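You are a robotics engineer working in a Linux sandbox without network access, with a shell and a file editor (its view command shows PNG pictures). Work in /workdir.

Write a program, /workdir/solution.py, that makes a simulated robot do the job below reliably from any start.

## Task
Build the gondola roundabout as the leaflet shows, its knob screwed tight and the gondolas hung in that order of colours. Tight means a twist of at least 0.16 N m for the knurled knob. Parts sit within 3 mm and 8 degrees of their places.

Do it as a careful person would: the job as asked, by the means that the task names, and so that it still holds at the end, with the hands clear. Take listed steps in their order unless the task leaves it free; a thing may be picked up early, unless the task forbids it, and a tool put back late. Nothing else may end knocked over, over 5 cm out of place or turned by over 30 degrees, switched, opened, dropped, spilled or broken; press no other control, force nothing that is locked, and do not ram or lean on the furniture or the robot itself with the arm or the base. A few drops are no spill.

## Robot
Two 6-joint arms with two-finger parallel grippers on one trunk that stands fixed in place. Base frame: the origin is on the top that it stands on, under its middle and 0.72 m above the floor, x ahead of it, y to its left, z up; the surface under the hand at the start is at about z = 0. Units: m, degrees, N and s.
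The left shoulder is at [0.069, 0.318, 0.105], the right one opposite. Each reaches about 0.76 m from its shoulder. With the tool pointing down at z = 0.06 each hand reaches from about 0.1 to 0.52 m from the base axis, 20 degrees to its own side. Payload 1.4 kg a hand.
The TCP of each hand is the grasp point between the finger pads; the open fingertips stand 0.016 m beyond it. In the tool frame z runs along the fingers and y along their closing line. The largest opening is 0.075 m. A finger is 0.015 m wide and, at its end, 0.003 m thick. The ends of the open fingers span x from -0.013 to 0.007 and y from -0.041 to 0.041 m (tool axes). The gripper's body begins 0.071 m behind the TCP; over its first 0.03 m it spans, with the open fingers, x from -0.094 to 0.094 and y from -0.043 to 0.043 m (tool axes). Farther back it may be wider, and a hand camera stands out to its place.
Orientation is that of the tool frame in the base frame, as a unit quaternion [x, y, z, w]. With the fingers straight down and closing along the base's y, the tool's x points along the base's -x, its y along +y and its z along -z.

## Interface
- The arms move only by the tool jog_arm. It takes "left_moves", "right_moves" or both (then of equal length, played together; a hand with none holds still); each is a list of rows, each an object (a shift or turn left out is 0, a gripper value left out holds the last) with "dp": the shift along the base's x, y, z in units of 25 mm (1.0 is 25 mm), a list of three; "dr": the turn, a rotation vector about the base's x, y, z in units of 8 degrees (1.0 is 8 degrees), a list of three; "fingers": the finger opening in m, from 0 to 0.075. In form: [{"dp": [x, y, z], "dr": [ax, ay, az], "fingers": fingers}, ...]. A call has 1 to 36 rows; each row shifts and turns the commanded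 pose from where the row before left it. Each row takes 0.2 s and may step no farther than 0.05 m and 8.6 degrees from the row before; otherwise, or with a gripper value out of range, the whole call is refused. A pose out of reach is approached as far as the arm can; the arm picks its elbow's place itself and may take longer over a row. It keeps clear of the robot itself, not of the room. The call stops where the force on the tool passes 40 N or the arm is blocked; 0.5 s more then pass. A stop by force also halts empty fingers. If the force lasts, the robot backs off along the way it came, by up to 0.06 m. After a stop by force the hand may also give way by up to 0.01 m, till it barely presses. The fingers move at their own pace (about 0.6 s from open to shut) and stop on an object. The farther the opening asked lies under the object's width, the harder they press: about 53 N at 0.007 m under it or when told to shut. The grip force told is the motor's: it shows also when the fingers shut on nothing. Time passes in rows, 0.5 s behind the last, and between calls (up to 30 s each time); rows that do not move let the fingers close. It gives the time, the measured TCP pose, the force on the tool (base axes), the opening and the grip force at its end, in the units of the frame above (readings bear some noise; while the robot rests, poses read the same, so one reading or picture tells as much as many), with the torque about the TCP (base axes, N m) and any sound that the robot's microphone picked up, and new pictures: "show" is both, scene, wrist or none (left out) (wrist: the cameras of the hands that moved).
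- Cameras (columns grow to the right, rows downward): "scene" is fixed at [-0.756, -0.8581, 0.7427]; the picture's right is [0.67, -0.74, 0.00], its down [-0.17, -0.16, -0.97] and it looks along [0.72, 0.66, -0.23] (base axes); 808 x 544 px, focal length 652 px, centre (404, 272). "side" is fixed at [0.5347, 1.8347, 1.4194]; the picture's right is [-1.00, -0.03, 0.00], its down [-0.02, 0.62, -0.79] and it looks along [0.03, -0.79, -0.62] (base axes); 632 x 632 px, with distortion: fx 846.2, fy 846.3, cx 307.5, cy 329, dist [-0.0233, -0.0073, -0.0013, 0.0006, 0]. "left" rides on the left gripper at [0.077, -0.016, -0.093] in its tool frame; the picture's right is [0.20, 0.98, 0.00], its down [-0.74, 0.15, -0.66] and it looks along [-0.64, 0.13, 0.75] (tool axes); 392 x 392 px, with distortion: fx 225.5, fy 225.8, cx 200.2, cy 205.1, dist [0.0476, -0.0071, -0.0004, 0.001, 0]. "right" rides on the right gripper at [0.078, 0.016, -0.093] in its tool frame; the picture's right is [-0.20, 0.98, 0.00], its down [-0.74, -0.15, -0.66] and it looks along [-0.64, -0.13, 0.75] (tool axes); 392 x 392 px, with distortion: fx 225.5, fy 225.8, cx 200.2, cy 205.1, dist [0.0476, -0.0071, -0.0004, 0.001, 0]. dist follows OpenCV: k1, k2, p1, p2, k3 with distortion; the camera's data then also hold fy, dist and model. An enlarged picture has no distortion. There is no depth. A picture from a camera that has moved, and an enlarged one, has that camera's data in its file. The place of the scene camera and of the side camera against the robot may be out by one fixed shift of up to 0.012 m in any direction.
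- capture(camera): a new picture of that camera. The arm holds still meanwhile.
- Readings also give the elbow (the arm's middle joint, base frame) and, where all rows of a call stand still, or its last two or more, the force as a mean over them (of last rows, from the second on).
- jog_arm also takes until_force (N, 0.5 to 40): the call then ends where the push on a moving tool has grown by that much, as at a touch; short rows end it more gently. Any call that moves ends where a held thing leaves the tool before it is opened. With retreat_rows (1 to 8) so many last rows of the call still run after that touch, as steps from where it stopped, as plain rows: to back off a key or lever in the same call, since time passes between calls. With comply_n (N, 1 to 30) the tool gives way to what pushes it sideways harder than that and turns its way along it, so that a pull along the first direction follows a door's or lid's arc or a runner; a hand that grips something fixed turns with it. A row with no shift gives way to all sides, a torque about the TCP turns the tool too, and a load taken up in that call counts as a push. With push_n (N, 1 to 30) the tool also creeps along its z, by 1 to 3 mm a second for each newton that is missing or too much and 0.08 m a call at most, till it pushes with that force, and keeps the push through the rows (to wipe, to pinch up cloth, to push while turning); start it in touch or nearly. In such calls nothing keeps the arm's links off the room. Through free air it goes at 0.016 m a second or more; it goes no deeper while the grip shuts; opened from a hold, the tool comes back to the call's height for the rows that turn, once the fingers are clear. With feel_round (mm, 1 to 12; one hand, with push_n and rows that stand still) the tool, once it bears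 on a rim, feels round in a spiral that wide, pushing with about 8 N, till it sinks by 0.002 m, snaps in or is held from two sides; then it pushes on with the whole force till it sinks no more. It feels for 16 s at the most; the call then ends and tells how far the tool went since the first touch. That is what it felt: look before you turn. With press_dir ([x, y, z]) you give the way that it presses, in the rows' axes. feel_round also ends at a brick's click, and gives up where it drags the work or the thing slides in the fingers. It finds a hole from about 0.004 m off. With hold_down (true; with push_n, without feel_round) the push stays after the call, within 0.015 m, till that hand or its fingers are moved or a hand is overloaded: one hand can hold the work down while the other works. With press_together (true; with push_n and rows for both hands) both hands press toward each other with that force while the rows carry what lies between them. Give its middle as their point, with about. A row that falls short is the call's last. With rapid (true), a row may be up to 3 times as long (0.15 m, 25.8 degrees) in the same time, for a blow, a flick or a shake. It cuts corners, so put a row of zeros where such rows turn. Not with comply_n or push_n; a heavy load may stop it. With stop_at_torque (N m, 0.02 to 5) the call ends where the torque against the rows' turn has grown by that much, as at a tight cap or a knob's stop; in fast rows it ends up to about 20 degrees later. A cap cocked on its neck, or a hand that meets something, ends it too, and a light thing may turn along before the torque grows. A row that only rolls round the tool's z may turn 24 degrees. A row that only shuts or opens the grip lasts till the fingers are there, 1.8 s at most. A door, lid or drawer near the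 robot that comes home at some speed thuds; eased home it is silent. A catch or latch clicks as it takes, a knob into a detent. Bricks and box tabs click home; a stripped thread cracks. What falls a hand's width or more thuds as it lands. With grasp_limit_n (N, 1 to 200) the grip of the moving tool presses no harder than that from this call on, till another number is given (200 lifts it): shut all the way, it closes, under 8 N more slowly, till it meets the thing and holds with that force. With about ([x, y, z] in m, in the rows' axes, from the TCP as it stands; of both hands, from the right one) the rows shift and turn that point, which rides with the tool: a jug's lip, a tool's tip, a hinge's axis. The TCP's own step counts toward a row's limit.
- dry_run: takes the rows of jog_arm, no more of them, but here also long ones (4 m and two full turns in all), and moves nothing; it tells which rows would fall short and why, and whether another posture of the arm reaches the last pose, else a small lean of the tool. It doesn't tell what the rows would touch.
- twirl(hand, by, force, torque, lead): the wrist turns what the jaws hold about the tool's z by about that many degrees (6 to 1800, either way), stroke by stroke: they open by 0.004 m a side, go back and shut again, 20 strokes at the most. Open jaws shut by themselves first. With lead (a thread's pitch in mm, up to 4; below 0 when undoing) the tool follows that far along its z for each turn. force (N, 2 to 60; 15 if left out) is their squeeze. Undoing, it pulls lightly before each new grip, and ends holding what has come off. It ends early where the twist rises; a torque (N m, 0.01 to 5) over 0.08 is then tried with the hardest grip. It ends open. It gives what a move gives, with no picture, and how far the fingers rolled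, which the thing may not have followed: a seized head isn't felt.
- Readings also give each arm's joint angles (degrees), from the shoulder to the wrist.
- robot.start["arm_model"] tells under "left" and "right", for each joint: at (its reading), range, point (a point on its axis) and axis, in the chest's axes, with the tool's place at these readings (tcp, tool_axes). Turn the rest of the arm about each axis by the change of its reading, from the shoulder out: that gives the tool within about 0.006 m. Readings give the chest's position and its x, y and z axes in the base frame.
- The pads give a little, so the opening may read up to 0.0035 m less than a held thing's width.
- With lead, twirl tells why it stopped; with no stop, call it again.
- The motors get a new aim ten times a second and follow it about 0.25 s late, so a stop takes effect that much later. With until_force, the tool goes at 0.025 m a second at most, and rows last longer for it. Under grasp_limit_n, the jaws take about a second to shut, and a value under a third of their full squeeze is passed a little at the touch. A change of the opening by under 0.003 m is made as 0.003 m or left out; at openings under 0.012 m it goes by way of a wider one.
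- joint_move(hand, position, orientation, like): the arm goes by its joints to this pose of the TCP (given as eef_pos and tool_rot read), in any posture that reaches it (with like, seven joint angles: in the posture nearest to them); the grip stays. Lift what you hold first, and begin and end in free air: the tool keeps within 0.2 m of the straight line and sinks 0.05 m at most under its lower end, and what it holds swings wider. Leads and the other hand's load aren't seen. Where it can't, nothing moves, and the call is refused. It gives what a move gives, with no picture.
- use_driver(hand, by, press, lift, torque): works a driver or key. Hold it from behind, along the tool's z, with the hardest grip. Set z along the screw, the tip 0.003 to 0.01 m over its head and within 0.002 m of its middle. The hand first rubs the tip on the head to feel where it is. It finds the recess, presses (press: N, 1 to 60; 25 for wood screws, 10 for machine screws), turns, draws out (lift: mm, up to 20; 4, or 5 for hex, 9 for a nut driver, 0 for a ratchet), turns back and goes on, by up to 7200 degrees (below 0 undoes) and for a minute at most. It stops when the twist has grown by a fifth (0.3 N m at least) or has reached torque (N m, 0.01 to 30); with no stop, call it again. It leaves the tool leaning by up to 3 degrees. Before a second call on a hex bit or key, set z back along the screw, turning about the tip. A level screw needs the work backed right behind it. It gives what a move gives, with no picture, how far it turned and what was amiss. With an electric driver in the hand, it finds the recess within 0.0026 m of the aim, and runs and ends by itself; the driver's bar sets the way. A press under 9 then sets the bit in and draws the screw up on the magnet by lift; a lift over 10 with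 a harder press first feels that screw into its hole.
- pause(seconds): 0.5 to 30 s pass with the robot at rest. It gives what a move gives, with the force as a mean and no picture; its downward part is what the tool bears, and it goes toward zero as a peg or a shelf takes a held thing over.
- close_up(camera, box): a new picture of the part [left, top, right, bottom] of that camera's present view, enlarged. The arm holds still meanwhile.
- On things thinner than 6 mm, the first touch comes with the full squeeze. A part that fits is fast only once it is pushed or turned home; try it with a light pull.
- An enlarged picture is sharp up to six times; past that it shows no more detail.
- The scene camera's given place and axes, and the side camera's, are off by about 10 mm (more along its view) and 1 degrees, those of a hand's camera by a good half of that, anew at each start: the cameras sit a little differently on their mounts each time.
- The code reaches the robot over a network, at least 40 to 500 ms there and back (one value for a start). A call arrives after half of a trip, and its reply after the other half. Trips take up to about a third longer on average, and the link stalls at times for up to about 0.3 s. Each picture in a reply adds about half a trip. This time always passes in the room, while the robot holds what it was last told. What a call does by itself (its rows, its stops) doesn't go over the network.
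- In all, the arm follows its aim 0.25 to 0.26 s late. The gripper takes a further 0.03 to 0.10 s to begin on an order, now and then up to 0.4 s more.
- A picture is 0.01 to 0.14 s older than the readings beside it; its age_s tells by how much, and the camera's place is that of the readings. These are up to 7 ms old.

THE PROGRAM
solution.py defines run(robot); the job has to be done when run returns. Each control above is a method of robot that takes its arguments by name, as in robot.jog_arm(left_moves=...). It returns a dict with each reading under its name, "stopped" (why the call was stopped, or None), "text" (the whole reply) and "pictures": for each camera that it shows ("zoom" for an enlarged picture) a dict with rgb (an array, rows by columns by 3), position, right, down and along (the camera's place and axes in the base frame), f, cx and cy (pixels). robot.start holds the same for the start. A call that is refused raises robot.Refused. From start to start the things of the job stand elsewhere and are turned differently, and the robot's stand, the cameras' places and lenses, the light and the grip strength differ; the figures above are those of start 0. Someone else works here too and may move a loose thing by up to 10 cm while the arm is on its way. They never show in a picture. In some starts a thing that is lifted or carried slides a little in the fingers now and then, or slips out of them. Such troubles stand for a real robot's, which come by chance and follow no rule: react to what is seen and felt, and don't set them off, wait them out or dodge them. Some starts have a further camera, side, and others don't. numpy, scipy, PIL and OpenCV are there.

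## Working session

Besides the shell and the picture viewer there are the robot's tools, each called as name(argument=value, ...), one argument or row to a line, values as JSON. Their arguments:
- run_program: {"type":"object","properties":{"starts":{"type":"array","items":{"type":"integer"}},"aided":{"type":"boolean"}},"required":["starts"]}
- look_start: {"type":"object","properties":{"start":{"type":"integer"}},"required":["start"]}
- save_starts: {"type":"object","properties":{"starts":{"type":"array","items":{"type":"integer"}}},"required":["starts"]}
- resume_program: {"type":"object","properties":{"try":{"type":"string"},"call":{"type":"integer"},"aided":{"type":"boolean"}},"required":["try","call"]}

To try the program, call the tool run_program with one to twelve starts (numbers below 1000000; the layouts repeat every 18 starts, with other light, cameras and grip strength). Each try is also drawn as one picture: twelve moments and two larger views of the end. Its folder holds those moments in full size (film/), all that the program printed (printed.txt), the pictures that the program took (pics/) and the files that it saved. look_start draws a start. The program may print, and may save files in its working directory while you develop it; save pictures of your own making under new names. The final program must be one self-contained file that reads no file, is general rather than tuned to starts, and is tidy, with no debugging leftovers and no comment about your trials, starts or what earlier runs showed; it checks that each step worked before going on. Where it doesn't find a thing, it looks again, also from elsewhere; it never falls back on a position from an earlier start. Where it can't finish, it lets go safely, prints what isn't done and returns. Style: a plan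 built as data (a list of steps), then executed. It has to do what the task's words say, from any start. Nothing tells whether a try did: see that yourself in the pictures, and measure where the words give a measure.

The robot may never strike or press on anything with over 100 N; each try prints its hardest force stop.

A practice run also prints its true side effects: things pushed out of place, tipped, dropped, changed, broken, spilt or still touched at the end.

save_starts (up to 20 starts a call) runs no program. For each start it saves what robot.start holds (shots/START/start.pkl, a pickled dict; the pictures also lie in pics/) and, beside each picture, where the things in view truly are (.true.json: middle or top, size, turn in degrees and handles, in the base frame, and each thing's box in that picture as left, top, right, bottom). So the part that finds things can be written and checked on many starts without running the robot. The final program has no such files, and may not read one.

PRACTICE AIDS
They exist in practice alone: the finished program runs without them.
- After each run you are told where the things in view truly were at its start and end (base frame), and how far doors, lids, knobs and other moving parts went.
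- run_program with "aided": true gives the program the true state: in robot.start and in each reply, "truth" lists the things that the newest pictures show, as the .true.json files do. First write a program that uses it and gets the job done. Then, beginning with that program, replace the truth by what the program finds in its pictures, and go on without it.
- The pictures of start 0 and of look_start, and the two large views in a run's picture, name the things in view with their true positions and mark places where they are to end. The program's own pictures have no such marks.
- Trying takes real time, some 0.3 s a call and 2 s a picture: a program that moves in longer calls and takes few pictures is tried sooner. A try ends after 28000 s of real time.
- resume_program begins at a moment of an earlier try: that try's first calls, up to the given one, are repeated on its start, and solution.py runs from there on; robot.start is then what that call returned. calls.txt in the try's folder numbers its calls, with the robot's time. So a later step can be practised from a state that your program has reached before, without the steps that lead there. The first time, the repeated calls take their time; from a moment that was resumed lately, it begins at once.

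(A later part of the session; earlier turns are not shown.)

```bash
cd /workdir && cat src/g_room.py && cat src/h_arm.py
```

```text
# ---------------------------------------------------------------- what the arms have to keep clear of

FAR = 0.04
TRUNK = [drum(50, 0, 50), drum(32, 50, 160), box((-260, 10), (-32, 32), (100, 800))]
FOOT = [box((-36, 36), (-100, 100), (0, 4)), drum(40, 0, 140)]
# The cores that the robot's own guard keeps the hands away from.
CORES = {"trunk": [drum(34, 0, 40), drum(7, -40, 500).at(shift((0.008, 0, 0.09)) @ turn(1, -19))],
         "foot": box((-22, 22), (-88, 88), (0, 42)), "shoulder": box((-30, 44), (-5, 5), (-12, 12)),
         "upper arm": box((-10, 10), (-20, 20), (0, 264))}
TABLE = box((-900, 900), (-1500, 1500), (-100, 0))
# Round the tray, in its frame: a rack beside a box, two benches and the wall.
FURNITURE = [box((160, 400), (-715, -346), (-9, 40)), box((-130, 500), (522, 1500), (-9, 185)),
             box((-300, 500), (-1800, -718), (-9, 230)), box((390, 600), (-1800, 1500), (-9, 1500))]
# Until they have been seen: whatever stands on the table, and whatever stands round it.
UNSEEN_PARTS = [box((-900, 900), (-1500, 1500), (0, 95))]
UNSEEN_FURNITURE = UNSEEN_PARTS + [box((near, 900), (-1500, 1500), (0, top))
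                                   for near, top in ((100, 205), (520, 300), (600, 1500))]


def gaps_to(groups, some_balls):
    """The gap from each ball to the nearest solid of these groups, up to FAR."""
    flat = some_balls.reshape(-1, 4)
    gaps = np.full(len(flat), FAR)
    lows, highs = np.array((flat[:, :3] - flat[:, 3:] - FAR).T), np.array((flat[:, :3] + flat[:, 3:] + FAR).T)
    for solids in filter(None, groups):
        corners = np.concatenate([solid.corners for solid in solids])
        near = np.flatnonzero(lows[2] < corners[:, 2].max())
        for k in (1, 0):
            near = near[(lows[k, near] < corners[:, k].max()) & (highs[k, near] > corners[:, k].min())]
        for solid in solids if len(near) else ():
            gaps[near] = np.minimum(gaps[near], solid.distances(flat[near, :3]) - flat[near, 3])
    return gaps.reshape(some_balls.shape[:-1])


def guard_gap(kin, q, hand):
    """How far these postures are from being refused because the hand would meet the robot's body."""
    frames, hand = kin.frames(q), hand[hand[:, 3] > 0]
    guarded = np.concatenate([placed(frames[3], WRIST_BALLS + (0, 0, 0, 15 * MM)),
                              placed(frames[6], np.c_[hand[:, :3], np.minimum(hand[:, 3] + 22 * MM, 37 * MM)])], -2)
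    feet = [[CORES["foot"].at(shift(kin.foot * (1, side, 0)))] for side in (-1, 1)]
    return np.min([gaps_to([CORES["trunk"], *feet], guarded),
                   gaps_to([[CORES["shoulder"]]], placed(inverse(frames[0]), guarded)),
                   gaps_to([[CORES["upper arm"]]], placed(inverse(frames[1]), guarded))], (0, -1))


def thinned(some_balls):
    """All the large balls and a few of the small ones."""
    radii = some_balls.reshape(-1, *some_balls.shape[-2:])[0, :, 3]
    return some_balls[..., (radii > 15 * MM) | (np.arange(len(radii)) % 3 == 0), :]


def gap_between(ones, others):
    """Roughly the least gap between two sets of balls; either may be a stack of sets."""
    ones, others = thinned(ones).astype(np.float32), thinned(others).astype(np.float32)
    a, b = ones[..., :3], np.swapaxes(others[..., :3], -1, -2)
    squares = (a * a).sum(-1)[..., None] + (b * b).sum(-2)[..., None, :] - 2 * a @ b
    return (np.sqrt(np.abs(squares)) - ones[..., 3, None] - others[..., None, :, 3]).min((-1, -2))


def sight_lines(eyes, targets):
    """Small balls along the lines from the eyes to the targets, but for their ends."""
    way = unit(targets - eyes)
    points = np.linspace(eyes + 0.03 * way, targets - 0.02 * way, 30, axis=1)
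    return np.concatenate([points, np.full(points.shape[:2] + (1,), 4 * MM)], -1)


class Room:
    """What is known of the table and of the things on it."""

    def __init__(self, names):
        self.things = {name: Thing(name, KINDS[name.rstrip(" 12")]) for name in ("tray", "leaflet", "base", *names)}
        self.tray, self.leaflet, self.base, *self.parts = self.things.values()
        self.kins = []
        self.unseen = UNSEEN_FURNITURE

    @property
    def fixtures(self):
        feet = [solid.at(kin.stand @ shift(kin.foot * (1, 1, 0))) for kin in self.kins for solid in FOOT]
        return TRUNK + feet + ([] if self.tray.pose is None else [solid.at(self.tray.pose) for solid in FURNITURE])

    def standing(self, ignore=()):
        return [thing for thing in self.things.values() if thing.pose is not None and thing not in ignore]

    def shapes(self, ignore=()):
        """The shapes that may hide something from a camera, with their poses."""
        return [(thing.kind.shape, thing.pose) for thing in self.standing(ignore)]

    def obstacles(self, ignore=()):
        """Groups of solids: all that stands on the table or round it."""
        return [[solid] for solid in self.fixtures] + [thing.solids for thing in self.standing(ignore)]

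    def floor(self):
        tray = [] if self.tray.pose is None else [box(TRAY_X, TRAY_Y, (-TRAY_TOP, 0)).at(self.tray.pose)]
        return [[TABLE], tray]

    def level(self, points):
        """The height of the base's plate, the tray or the bare table under these points."""
        x, y, _ = np.moveaxis(apply(inverse(self.tray.pose), points), -1, 0) / MM
        on_tray = (x > TRAY_X[0]) & (x < TRAY_X[1]) & (y > TRAY_Y[0]) & (y < TRAY_Y[1])
        on_plate = np.abs(apply(inverse(self.base.pose), points)[..., :2]).max(-1) < self.base.kind.radius * MM
        return (TRAY_TOP * on_tray + PLATE_TOP * on_plate) * MM

    def move(self, thing, pose):
        """Notes a thing's new pose; what it carries goes along."""
        for rider in self.parts:
            if rider.on is thing:
                self.move(rider, pose @ inverse(thing.pose) @ rider.pose)
        thing.pose = pose

    def vacant(self, points):
        """Where nothing is known to stand."""
        return gaps_to(self.obstacles(), np.insert(points, 3, 0.0, -1)) > 3 * MM

    def has_space(self, kind, pose):
        body = placed(pose, np.r_[kind.balls, [[*kind.spot, 7 * MM]]])
        return gaps_to([thing.solids for thing in self.standing()], body).min() > -4 * MM


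# ---------------------------------------------------------------- moving an arm

LEVERS = np.array([6.5, 6.5, 6, 4, 3, 2.5]) * MM   # about how far a degree of each joint moves the hand
BERTH = 16 * MM
SLACK = 3.0
# A joint stands still while its command lies within a band round it, which widens with its load.
BAND = np.array([0.3, 0.25, 0.25, 0.6, 0.65, 0.68])
BAND_PER_LOAD = np.array([0.105, 0.105, 0.105, 0.55, 0.55, 0.55])
BAND_MIDDLE = np.array([0, -0.05, -0.12, 0, 0, 0])
# A command of one row moves it by a share of what exceeds a threshold, which also grows with its load.
PULSE = np.array([0.6, 0.8, 0.75, 0.6, 0.9, 0.9])
PULSE_PER_LOAD = np.array([0, 0.14, 0.14, 0.9, 0.9, 0.9])
PULSE_SHARE = np.array([0.9, 0.9, 0.9, 0.5, 0.36, 0.45])


def travel(one, other):
    return norm((one - other) * LEVERS)


def batches(items, size):
    return [items[first:first + size] for first in range(0, len(items), size)]


def eased(count):
    return (1 - np.cos(np.linspace(0, math.pi, count + 1)[1:])) / 2


class Arm:
    """Moves one arm without touching anything, and takes pictures with its camera."""

    def __init__(self, robot, room, side):
        self.robot, self.room, self.side = robot, room, side
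        self.kin = Kinematics(side, robot.start)
        self.lens = View(robot.start["pictures"][side], self.kin)
        self.other = self.load = self.load_in_tool = self.refuge = None
        self.random = np.random.default_rng(0)
        self.home = np.array([25.0 * self.kin.sign, -20, 72, 78, 0, 0])
        self.read(robot.start)
        self.aim, self.adrift = self.q, True
        self.lead, self.stickiness = np.zeros(6), np.zeros((6, 2))
        self.lookouts = self.random.uniform((-125, -60, 35, -50, -62, -110), (125, 75, 160, 83, 62, 110), (70000, 6))
        self.place_lookouts()
        room.kins.append(self.kin)

    def place_lookouts(self):
        """Keeps those of the sampled postures that bring the camera over the table."""
        cameras = np.concatenate([self.kin.camera(some) for some in np.array_split(self.lookouts, 20)])
        keep = (cameras[:, 2, 3] > 0.07) & (cameras[:, 2, 3] < 0.55) & (cameras[:, 2, 2] < 0.5) & (cameras[:, 0, 3] > -0.1)
        self.lookouts, self.cameras = self.lookouts[keep], cameras[keep].astype(np.float32)

    def read(self, reply):
        self.reply = reply
        self.q = (self.kin.joints_of(reply[f"{self.side}_joint angles"])
                  + self.kin.flange_joints(self.kin.flange_read(reply))) / 2
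        self.opening, self.torque = max(reply[f"{self.side}_opening"], 0.0), reply[f"{self.side}_torque"]

    @property
    def tool(self):
        return self.kin.tool(self.q)

    # -------- keeping clear

    def hand(self):
        """The hand as it is, with its load: balls in the tool frame."""
        load = placed(self.load_in_tool, self.load.kind.balls) if self.load else np.zeros((0, 4))
        return np.r_[hand_balls(self.kin, self.opening), load]

    def body(self, q, hand=None):
        return np.concatenate([link_balls(self.kin, q), placed(self.kin.tool(q), self.hand() if hand is None else hand)], -2)

    def clearance(self, q, hand=None, ignore=(), alone=False):
        """The least gap at each of these postures; alone takes the other arm to be at home."""
        hand = self.hand() if hand is None else hand
        body = self.body(q, hand)[..., 3:, :]
        may_graze = 8 * MM * (body[..., 3] < 4 * MM)    # the fingertips and the load may come down to the table
        return np.min([gaps_to(self.room.obstacles(ignore) + [self.room.unseen], body).min(-1),
                       (gaps_to(self.room.floor(), body) + may_graze).min(-1), guard_gap(self.kin, q, hand) + 2 * MM,
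                       gap_between(body, self.other.body(self.other.home if alone else self.other.q)) - 15 * MM], 0)

    def escape(self, q):
        """Postures that lead step by step from this one into the open."""
        chain = [q]
        for _ in range(6):
            tries = chain[-1] + unit(self.random.normal(0, 1, (60, 6))) * 0.014 / LEVERS
            chain.append(tries[np.minimum(self.clearance(tries), 8 * MM * self.kin.slack(tries)).argmax()])
        return chain[1:]

    def route(self, goal):
        """Postures that lead to the goal by straight joint moves; None if there is no way."""
        start = self.q
        tight = self.clearance(np.array([start, goal])) - 1.5 * MM

        def free(one, other):
            q = np.linspace(one, other, int(travel(one, other) / (9 * MM)) + 3)
            needed = np.minimum(tight[0] + 0.15 * travel(q, start), tight[1] + 0.15 * travel(q, goal))
            return (self.clearance(q) >= np.minimum(needed, BERTH)).all()

        if free(start, goal):
            return [goal]
        for count in (40, 60, 200):
            share, lift = self.random.uniform(-0.2, 1.2, (count, 1)).clip(0, 1), self.random.uniform(0.1, 1, (count, 1))
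            vias = start + share * (goal - start)
            vias += lift * ((self.home - vias) * (0, 1, 1, 0.5, 0.5, 0.3) + self.random.normal(0, count ** 0.5 * 1.5, (count, 6)))
            vias = vias[(self.kin.slack(vias) > SLACK) & (np.abs(vias[:, 4]) < 70) & (self.clearance(vias) > BERTH)]
            nodes = np.array([start, goal, *vias, *(self.escape(start) + self.escape(goal) if count > 40 else [])])
            lengths, checked = travel(nodes[:, None], nodes) + 0.05, set()
            for _ in range(count * 2):
                total, before = dijkstra(lengths, indices=1, return_predecessors=True)
                if np.isinf(total[0]):
                    break
                path = [0]
                while path[-1] != 1:
                    path.append(before[path[-1]])
                for a, b in zip(path, path[1:]):
                    if (a, b) not in checked and not free(nodes[a], nodes[b]):
                        lengths[a, b] = lengths[b, a] = np.inf
                        break
                    checked.add((a, b))
                else:
                    return list(nodes[path[1:]])
        return None

    # -------- moving

    def play(self, aims, fingers=None, **options):
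        """Commands these postures, one to a row. Tells whether all rows were played."""
        rows = []
        _G["aims"] = np.array([self.aim, *aims])  # dev
        for aim in aims:
            by, rotvec = difference(self.kin.flange(self.aim), self.kin.flange(aim))
            count = int(max(norm(by) / 0.049, norm(rotvec) / 8.5)) + 1
            row = {"dp": (by / 0.025 / count).tolist(), "dr": (rotvec / 8 / count).tolist()}
            rows += [row if fingers is None else {**row, "fingers": float(fingers)}] * count
            self.aim = aim
        for batch in batches(rows, 36):
            self.read(self.robot.jog_arm(**{f"{self.side}_moves": batch}, **options))
            if self.load and (self.opening < 3 * MM or "left the tool" in str(self.reply["stopped"])):
                debug("lost", self.reply["stopped"], self.opening, self.tool[:3, 3])  # dev
                lost, self.load = self.load, None
                self.regain_aim()
                raise Trouble(f"the {lost.name} slipped out of the {self.side} hand")
            hindrance = self.reply["stopped"] or next((key for key in self.reply if "out of reach" in key), None)
            if hindrance:
                debug("hindered", self.reply["stopped"], self.reply.get(hindrance), travel(self.q, self.aim))  # dev
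                stopped = self.reply["stopped"] or travel(self.q, self.aim) > 0.02
                self.regain_aim()
                if stopped and "stop_at_torque" not in options:
                    raise Trouble(f"the {self.side} arm was stopped: {hindrance}")
                return False
        return True

    def neutral(self, q):
        """The command under which the joints rest at q without straining either way."""
        return q + BAND_MIDDLE

    def glide(self, path, rest=2, friction=1.0, **options):
        """Follows these postures, each joint led by as much as its friction takes."""
        path = np.array(path)
        ahead = np.diff(np.r_[[self.q], path], axis=0)
        way = np.tanh(ahead / np.maximum(np.abs(ahead).max(1, keepdims=True), 1e-6) * np.abs(ahead).sum(0).max() / 0.12)
        leads = friction * way * (BAND + BAND_PER_LOAD * np.abs(self.kin.weight_torques(path))) / 2
        aims, self.lead = self.neutral(path) + leads, leads[-1]
        if np.abs(path[:, 0] - self.q[0]).max() < 0.06:
            aims[:, 0], self.lead[0] = self.aim[0], 0.0    # the yaw joint has backlash, so it is left alone
        return self.play(list(aims) + [aims[-1]] * rest, **options)

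    def swing(self, goal, rest=0):
        """A straight move of the joints."""
        count = int(max(travel(self.q, goal) / 0.032, norm(goal - self.q) / 6.5)) + 2
        self.glide(self.q + np.outer(eased(count), goal - self.q), rest)

    def line(self, goal, speed=0.06, rest=2, **options):
        """A straight move of the tool to this pose."""
        start = self.tool
        by, rotvec = difference(start, goal)
        count = int(max(norm(by), norm(rotvec) * 2 * MM) / (0.2 * speed)) + 2
        path = self.kin.joints(np.array([moved(start, by * share, rotvec * share) for share in eased(count)]))
        if self.kin.slack(path).min() < min(0.8, self.kin.slack(self.q) - 0.1):
            raise Trouble(f"the {self.side} arm cannot reach there")
        self.glide(path, rest, friction=1.5, **options)

    def back_out(self):
        """Withdraws the tool from between things, to the pose noted on the way in."""
        refuge, self.refuge = self.refuge, None
        if refuge is not None:
            self.line(refuge, 0.045, rest=0)

    def nudge(self, step):
        """Moves the joints by fractions of a degree, with a brief pulse, and learns how hard they stick."""
        start, way = self.q, np.sign(step) * (np.abs(step) * LEVERS > 0.12 * MM)
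        which = np.arange(6), (way > 0).astype(int)
        rest = np.r_[self.aim[0] - self.lead[0], self.neutral(start)[1:]]
        threshold = PULSE + PULSE_PER_LOAD * np.abs(self.kin.weight_torques(start)) + self.stickiness[which]
        self.lead = np.zeros(6)
        self.play([rest + way * (threshold + np.minimum(np.abs(step) / PULSE_SHARE, np.abs(step) + 1))] + [rest + step] * 2)
        short = way * (step - (self.q - start))
        self.stickiness[which] = np.clip(self.stickiness[which] + np.clip(0.5 * short / PULSE_SHARE, -0.15, 0.15), -0.4, 0.6)

    def settle(self, goal, point=PINCH, gauge=np.eye(3) / MM):
        """Nudges a point of the tool to where the goal pose has it. gauge turns a miss into shares of what is allowed."""
        weights = block_diag(gauge, 0.4 * MM * np.linalg.norm(gauge, 2) * np.eye(3))
        reluctance = np.diag([3.0, 6.0, 0.1, 0.1, 0.1]) * (MM * np.linalg.norm(gauge, 2)) ** 2
        for _ in range(6):
            miss = weights @ np.concatenate(difference(self.tool @ shift(point), goal @ shift(point)))
            if norm(miss[:3]) < 1 or self.adrift or guard_gap(self.kin, self.q, self.hand()) < 0.012:
                return
            slopes = weights @ self.kin.slopes(self.q, apply(self.kin.flange(self.q), point))[:, 1:]
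            self.nudge(np.r_[0, np.linalg.solve(slopes.T @ slopes + reluctance, slopes.T @ miss)])

    def follow(self, route):
        self.regain_aim()
        for via in route:
            self.swing(via, rest=2 * (via is route[-1]))

    def regain_aim(self):
        """The commanded pose drifts, and is unknown after a stop; an absolute move makes it known again."""
        flange = self.kin.flange(self.q)
        self.aim, self.lead, self.adrift = self.q, np.zeros(6), False
        try:
            self.read(self.robot.joint_move(hand=self.side, position=flange[:3, 3].tolist(),
                                            orientation=Rotation.from_matrix(flange[:3, :3]).as_quat().tolist(),
                                            like=list(self.reply[f"{self.side}_joint angles"])))
        except self.robot.Refused:
            self.adrift = True
        debug("regain", self.side, self.adrift, self.q - self.aim)  # dev

    def go(self, goal):
        """Moves through free air to this posture, and sends the other arm home if it is in the way."""
        crowded = self.clearance(goal) < min(BERTH, self.clearance(goal, alone=True))
        route = None if crowded else self.route(goal)
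        if route is None:
            self.other.follow(self.other.route(self.other.home) or [self.other.q])
            route = self.route(goal)
        if route is None:
            raise Trouble(f"the {self.side} arm finds no free way")
        self.follow(route)

    def set_fingers(self, opening, **options):
        self.play([self.aim], opening, **options)

    # -------- looking

    def sights(self, targets, radius):
        """Yields for each target the rays to it from all lookouts, and which of them have a ball there in the picture."""
        self.lens.opening = self.opening
        self.lens.place()
        self.lens.hide_own_gripper(3 * MM)
        window = cv2.distanceTransform(np.pad(self.lens.clear, 1), cv2.DIST_L2, 3)
        for target in targets:
            rays = np.float32(target) - self.cameras[:, :3, 3]
            local = np.einsum("ni,nij->nj", rays, self.cameras[:, :3, :3])
            room = sample(window, self.lens.project(apply(self.lens.pose, local)).clip(-9, 999) + 1)
            yield rays, (local[:, 2] > 0.08) & (room * local[:, 2] > 6 * local[:, 2] + radius * self.lens.focal[0])

    def vantages(self, costs, target, ignore, avoid):
        """Yields the lookouts that are free, with nothing between camera and target, cheapest first."""
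        for batch in batches(np.argsort(costs)[:np.isfinite(costs).sum()], 100):
            q = self.lookouts[batch]
            good = self.clearance(q) > 1.3 * BERTH
            if target is not None:
                sight = sight_lines(self.cameras[batch, :3, 3], target)
                good &= ((gaps_to(self.room.obstacles(ignore), sight).min(1) > 0)
                         & (gap_between(sight, link_balls(self.kin, q)) > 0) & (gap_between(sight[:, :-3], avoid[0]) > 0))
            yield from (posture for posture in q[good] if gap_between(self.body(posture), avoid).min() > 0.04)

    def go_to_lookout(self, costs, target=None, ignore=(), avoid=None):
        """Moves to the lookout that costs least; False if none will do. avoid holds postures of the other arm."""
        avoid = self.other.body(np.array([self.other.q]) if avoid is None else avoid)
        for posture in itertools.islice(self.vantages(costs + 0.2 * travel(self.lookouts, self.q), target, ignore, avoid), 4):
            route = self.route(posture)
            if route:
                self.follow(route)
                return True
        return False

    def face(self, targets, radius, dislike, **options):
        """Moves to a lookout that shows balls at all targets and has a free sight of the first. dislike rates the rays to it."""
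        rays, seen = zip(*self.sights(targets, radius))
        return self.go_to_lookout(np.where(np.all(seen, 0), dislike(rays[0]), np.inf), targets[0], **options)

    def look(self, target=None, radius=0.0):
        """A picture from the hand's camera: the whole, or enlarged round a ball."""
        if target is None:
            picture = self.robot.capture(camera=self.side)["pictures"][self.side]
        else:
            self.lens.pose = self.kin.camera(self.q)
            size = self.lens.size.min()
            half = int(np.clip(radius * self.lens.scale(target), size / 12 + 1, size / 2))
            low = (self.lens.project(target) - half).clip(0, size - 2 * half).round().astype(int)
            picture = self.robot.close_up(camera=self.side, box=[*low.tolist(), *(low + 2 * half).tolist()])["pictures"]["zoom"]
        view = View(picture, self.kin, self.opening)
        view.hide_own_gripper(1.2 * MM)
        other = self.other
        view.hide([apply(other.tool, block) for block in gripper_blocks(other.opening)],
                  2 * MM * view.focal[0] / norm(other.tool[:3, 3] - view.pose[:3, 3]))
        view.hide_balls(np.r_[link_balls(self.kin, self.q)[:len(UPPER_ARM_BALLS)],
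                              other.body(other.q, hand_balls(other.kin, 0)[:-2 * len(FINGER_BALLS)])])
        return view
```

```bash
cd /workdir && cat src/i_survey.py && cat src/j_grasps.py
```

```text
# ---------------------------------------------------------------- the survey

def grid(xs, ys, z):
    return np.array(list(itertools.product(xs, ys, [z])))


def cells_round(place, radius):
    return norm((TABLE_GRID - place)[..., :2]) < radius


class Surveyor:
    """Looks over the table with both hands' cameras, calibrates the arms and finds the things."""

    def __init__(self, room, arms):
        self.room, self.arms, self.views = room, arms, []
        self.kins = [arm.kin for arm in arms]

    def cover(self, arm, points, need, count, near, variety=0.0):
        """Takes up to count pictures that best show the points that need it, from as near as near (m)."""
        def worth(rays):
            return np.minimum(near / norm(rays), 1) ** 2 * (0.15 - 0.55 * unit(rays)[:, 2])

        promise = np.array([worth(rays) * seen for rays, seen in arm.sights(points, 0.012)], np.float16)
        novelty = np.full(len(arm.lookouts), 90.0)
        for _ in range(count):
            gains = sum(wanted * row.astype(np.float32) for wanted, row in zip(need, promise))
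            if not arm.go_to_lookout(-gains / gains.max() * (novelty > 20) - variety * novelty / 90):
                break
            view = arm.look()
            self.views.append(view)
            eye = view.pose[:3, 3]
            shown = view.shows(view.project(points), 8) & (view.depth(points) > 0.05)
            shown &= gaps_to([self.room.fixtures], sight_lines(eye, points)).min(1) > 0
            need *= 1 - worth(points - eye) * shown
            novelty = np.minimum(novelty, norm(arm.lookouts - arm.q))

    def adjust(self, tolerances):
        """Adjusts the arms' calibration and the things' poses to all the pictures."""
        for tolerance in tolerances:
            sightings = []
            for thing in self.room.standing():
                shape, others = thing.kind.shape, self.room.shapes([thing])
                views = self.views if shape.reach > 0.1 else best_views(self.views, thing.middle, shape.reach, 6)
                found = [find_edges(view, shape, thing.pose, tolerance, others, 500 if shape.reach > 0.1 else 120) for view in views]
                sightings += [(thing, edges.weigh(thing.pose)) for edges in found if len(edges.points) > 30]
            calibrate(self.kins, sightings, 2)

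    def raise_hands(self):
        for arm in self.arms:
            arm.swing(np.array([arm.q[0], 0, 62, 80, 0, arm.q[5]]))
            arm.regain_aim()
            arm.play([arm.aim] * 3, WIDE, show="wrist")
            arm.kin.take_mount(arm.reply)

    def find_bearings(self):
        """From high up, finds the fingers, the base and the tray, and by that the furniture."""
        room, points = self.room, grid(np.arange(0.15, 0.5, 0.06), np.arange(-0.45, 0.5, 0.06), 0.03)
        for arm in self.arms:
            self.cover(arm, points, np.ones(len(points)), 5, 0.5, variety=0.2)
            locate_fingers(arm.kin, [view for view in self.views if view.kin is arm.kin])
            arm.set_fingers(0.0)
            arm.go(arm.home)
        for view in self.views:
            view.place()
            view.hide([apply(view.tool, block) for block in gripper_blocks(view.opening)], 3)
        room.base.pose = locate_base(self.views)
        calibrate(self.kins, sight_base(self.views, room.base), 4)
        room.tray.pose = locate_tray(self.views, room.base)
        room.unseen = UNSEEN_PARTS

    def calibrate_arms(self):
        """Looks at the base from unlike postures, and adjusts the arms' models to the pictures."""
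        base = self.room.base
        points = apply(base.pose, np.r_[grid((-90, 0, 90), (-90, 0, 90), PLATE_TOP), [(0, 0, MAST_TOP)] * 2] * MM)
        for arm in self.arms:
            arm.place_lookouts()
            self.cover(arm, points, np.ones(len(points)), 4, 0.3, variety=0.5)
            arm.go(arm.home)
        calibrate(self.kins, sight_base(self.views, base), 4)
        for view in self.views:
            view.place()
        self.room.tray.pose = locate_tray(self.views, base)
        self.adjust([3 * MM, MM])

    def look_over_table(self):
        """Returns new pictures of the whole table."""
        first = len(self.views)
        points = apply(self.room.tray.pose, grid(np.arange(-0.35, 0.31, 0.05), np.arange(-0.66, 0.5, 0.05), 0.02))
        points = points[(gaps_to([self.room.fixtures], np.insert(points, 3, 0.0, 1)) > 0.01) & (points[:, 0] > -0.1)]
        need = np.where(self.room.level(points) > 0, 1.0, 0.5)
        for arm in self.arms:
            own = norm(points - arm.kin.foot) < norm(points - arm.other.kin.foot) + 0.05
            arm.place_lookouts()
            self.cover(arm, points[own], need[own] * arm.random.uniform(0.5, 1, own.sum()), 4 + int(8 * own.mean()), 0.25)
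            arm.go(arm.home)
        return self.views[first:]

    def look_round(self, place, radius, count):
        """Returns new pictures of the table round a place."""
        first, arm = len(self.views), min(self.arms, key=lambda a: norm(place - a.kin.foot))
        points = place * (1, 1, 0) + level_shifts(radius, radius / 3) + UP * 0.025
        self.cover(arm, points, np.ones(len(points)), count, 0.12 + radius, variety=0.3)
        return self.views[first:]

    def find(self, part, views, cells):
        """Looks for a part in these pictures; at a doubtful find, it takes a closer look."""
        for _ in range(2):
            found = locate_part(self.room, part.kind, views, cells)
            if found and found.score < min(part.kind.sure, 1.3 * LIKELY):
                place = apply(found.pose, part.kind.spot)
                debug("doubt", part.name, found.score, place)  # dev
                cells = cells & ~cells_round(place, 0.03)
                found = locate_part(self.room, part.kind, self.look_round(place, 0.04, 3), cells_round(place, 0.06))
                if not found or found.score < LIKELY:
                    continue
            part.pose = found and found.pose
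            debug("found", part.name, found and (round(found.score, 2), found.pose[:3, 3], lean(found.pose).round()))  # dev
            break

    def find_parts(self, views):
        """Finds all parts whose place is not known, the most telling ones first."""
        for fresh in (False, True):
            missing = [part for part in self.room.parts if part.pose is None]
            if missing and fresh:
                views = self.look_over_table()
            for part in sorted(missing, key=lambda p: list(KINDS.values()).index(p.kind)):
                self.find(part, views, cells_round(UP, np.inf))

    def survey(self):
        self.raise_hands()
        self.find_bearings()
        views = list(self.views)
        self.calibrate_arms()
        views += self.look_over_table()
        self.adjust([3 * MM, MM, 0.3 * MM])
        self.find_parts(views)
        self.adjust([MM, 0.3 * MM])
        self.views, self.room.unseen = [], []

    def take_stock(self):
        """Looks over the table anew, and finds again whatever is no longer where it was."""
        room = self.room
        self.views, room.unseen = [], UNSEEN_PARTS
        views = self.look_over_table()
        for thing in [room.base] + [part for part in room.parts if part.pose is not None and not part.on]:
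            shape = thing.kind.shape
            found = fit(best_views(views, thing.middle, 0.5 * shape.reach, 5), shape, thing.pose,
                        RESTING if thing is room.base else STANDING, room.shapes([thing]), tolerance=3 * MM, count=150)
            debug("stock", thing.name, found.score, dmm(thing.pose, found.pose))  # dev
            if thing is room.base:
                room.move(thing, found.pose if found.score > LIKELY else locate_base(views))
            else:
                thing.pose = found.pose if found.score > thing.kind.sure else None
        self.find_parts(views)
        self.views, room.unseen = [], []


# ---------------------------------------------------------------- choosing how to hold a part

GAPE = 5.5 * MM                      # how far each open finger stands off a part
TILTS, SPINS = np.arange(-150, 151, 6), np.arange(0, 360, 15)
EXTRA_CARRY = 4.0                    # what setting a part down on the way costs


@dataclass(eq=False)
class Station:
    """A pose at which a part is taken or left."""
    pose: np.ndarray
    laden: np.ndarray   # the shift from there at which the hand, with the part, is in free air
    empty: np.ndarray   # the same for the hand alone

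    @property
    def way(self):
        return np.r_[[self.empty], np.linspace(self.laden, 0, 4)]


def table_station(kind, pose):
    """A part on the table is reached from straight above."""
    rise = 0.055 if lean(pose) < 45 and kind.height - kind.grips[0][0] > 20 else 0.04
    return Station(pose, UP * rise, UP * rise)


@lru_cache(None)
def grasps_of(kind):
    """By grip, tilt and spin: the tool in the part's frame, the part's width, and whether the hand fits there."""
    heights, widths = np.transpose(kind.grips) * MM
    tools = raised(pointing(SPINS, TILTS[:, None]) @ shift(-PINCH), heights[:, None, None])
    widths = widths[:, None, None] + np.zeros(tools.shape[:3])
    fits = np.ones(widths.shape, bool)
    if kind.shape.period == 180:
        widths[..., SPINS % 180 == 90] = FLAG_THICKNESS * MM
        fits[..., SPINS % 90 > 0] = False
    for grip, (_, width) in enumerate(kind.grips):
        finger = FINGER_BALLS + (0, width * MM / 2 + 2 * MM, 0, 0)
        hand = np.r_[HAND_BALLS, LEFT_CAMERA_BALLS, finger, finger * (1, -1, 1, 1)]
        fits[grip] &= gaps_to([kind.solids], placed(tools[grip], hand)).min(-1) > 1.5 * MM
        if heights[grip] > (kind.height - 4) * MM:
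            fits[grip, np.abs(TILTS) > 72] = False
    return tools, widths, fits


def strain(arm, tools, way, hand, ignore):
    """How awkward it is to bring the tool to each of these poses by this way; infinite if it cannot be done."""
    q = arm.kin.joints(shift(way)[:, None] @ tools)
    slack, costs = arm.kin.slack(q).min(0), np.full(len(tools), np.inf)
    for batch in batches(np.flatnonzero((slack > 2) & (np.abs(q[..., 4]).max(0) < 76)), 60):
        gap = arm.clearance(q[:, batch], hand, ignore, alone=True).min(0)
        costs[batch] = np.where(gap > 2 * MM, 0.014 / np.maximum(gap, MM), np.inf)
    return costs + np.nan_to_num(5 / slack.clip(1) + (q[-1, :, 4] / 55) ** 2 + (q[-1, :, 5] / 150) ** 2)


@dataclass
class Carry:
    """An arm takes a part and brings it to a station."""
    arm: Arm
    tool_in_part: np.ndarray
    width: float
    to: Station


class Chooser:
    """Plans how a part gets from the table to its goal: at once, or set down and taken anew on the way."""

    def __init__(self, room, arms, part):
        self.room, self.arms, self.part, self.kind = room, arms, part, part.kind
        self.tools, self.widths, self.fits = grasps_of(part.kind)

    def costs(self, station):
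        """By arm, grip, tilt and spin: how awkward that grasp is at this station."""
        tools = station.pose @ self.tools
        level = np.abs(tools[..., 2, 1]) < (0.2 if lean(station.pose) > 45 else 0.5)
        costs = np.full((len(self.arms),) + self.widths.shape, np.inf)
        for own, arm in zip(costs, self.arms):
            for width in np.unique(self.widths):
                some = self.fits & level & (self.widths == width)
                own[some] = strain(arm, tools[some], station.way, hand_balls(arm.kin, width + 2 * GAPE), [self.part])
        return costs

    def with_symmetry(self, costs):
        """A part may be left in any pose that looks the same, so each grasp costs as little as the best of its like."""
        like = (SPINS[:, None] - SPINS) % (self.kind.shape.period or 1) == 0
        return np.where(like, costs[..., None, :], np.inf).min(-1)

    def free_spots(self, count):
        """Level, roomy places for setting the part down, near the middle of the table first."""
        radius = max(self.kind.shape.reach, 0.03)
        places = grid(np.arange(0.16, 0.45, 0.01), np.arange(-0.35, 0.6, 0.01), 0.0)
        levels = self.room.level(places[:, None] + heading(np.arange(0, 360, 45)) * min(radius + 0.012, 0.055))
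        places[:, 2] = levels.max(1)
        space = np.min([solid.distances(places + UP * 0.015) for group in self.room.obstacles([self.part]) for solid in group], 0)
        worth = np.minimum(space - radius, 0.05) - 0.15 * norm(places - (0.26, 0.02, 0)) + places[:, 2]
        worth[(np.ptp(levels, axis=1) > 0) | (space < 0.92 * radius + 0.006)] = -np.inf
        for _ in range(count):
            if np.isfinite(worth.max()):
                spot = places[worth.argmax()]
                worth[norm(places - spot) < 0.09] = -np.inf
                yield spot

    def relays(self, spot):
        """The stations at which the part could rest on this spot."""
        kind, poses = self.kind, []
        if kind.steady:
            poses += list(upright(spot, np.arange(0, kind.shape.period or 1, 15)))
        if kind.lying and (self.part.pose is None or lean(self.part.pose) > 45 or not kind.steady):
            lying = raised(turn(2, np.arange(0, 360, 30)) @ turn(1, kind.lying[0]), kind.lying[1] * MM)
            poses += list(shift(spot - apply(lying, kind.shape.middle) * (1, 1, 0)) @ lying)
        return [table_station(kind, pose) for pose in poses
                if gaps_to(self.room.obstacles([self.part]), placed(pose, kind.balls)).min() > 6 * MM]

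    def final_costs(self, goal):
        """The costs at the goal, where only a part's first grip will do and the nearer arm is the steadier one."""
        costs, reaches = self.costs(goal), np.array([norm(goal.pose[:3, 3] - arm.kin.foot) for arm in self.arms])
        costs[:, 1:] = np.inf
        return costs + 40 * (reaches - reaches.min())[:, None, None, None]

    def first_carry(self, goal):
        """The first carry of the best plan."""
        start, end = self.costs(table_station(self.kind, self.part.pose)), self.with_symmetry(self.final_costs(goal))
        plans, takes = [(start + end, goal)], {}
        for tried, spot in enumerate(self.free_spots(6)):
            if min(total.min() for total, _ in plans) < EXTRA_CARRY * (2.2 + 1.5 * tried):
                break
            takes.update({relay: self.costs(relay) for relay in self.relays(spot)})
            leaves = {relay: self.with_symmetry(costs) + EXTRA_CARRY for relay, costs in takes.items()}
            onward = np.min([end] + [leaves[relay] + (takes[relay] + end).min() for relay in takes], 0)
            plans[1:] = [(start + leaves[relay] + (takes[relay] + onward).min(), relay) for relay in takes]
        total, to = min(plans, key=lambda plan: plan[0].min())
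        if np.isinf(total.min()):
            raise Trouble(f"no way to hold the {self.part.name} was found")
        arm, *grasp = np.unravel_index(total.argmin(), total.shape)
        debug("carry", self.part.name, self.arms[arm].side, "grip", grasp[0], "tilt", TILTS[grasp[1]], "cost", total.min(), start[(arm, *grasp)], "goal" if to is goal else (to.pose[:3, 3], to.pose[:3, 2]))  # dev
        return Carry(self.arms[arm], self.tools[tuple(grasp)], self.widths[tuple(grasp)], to)
```

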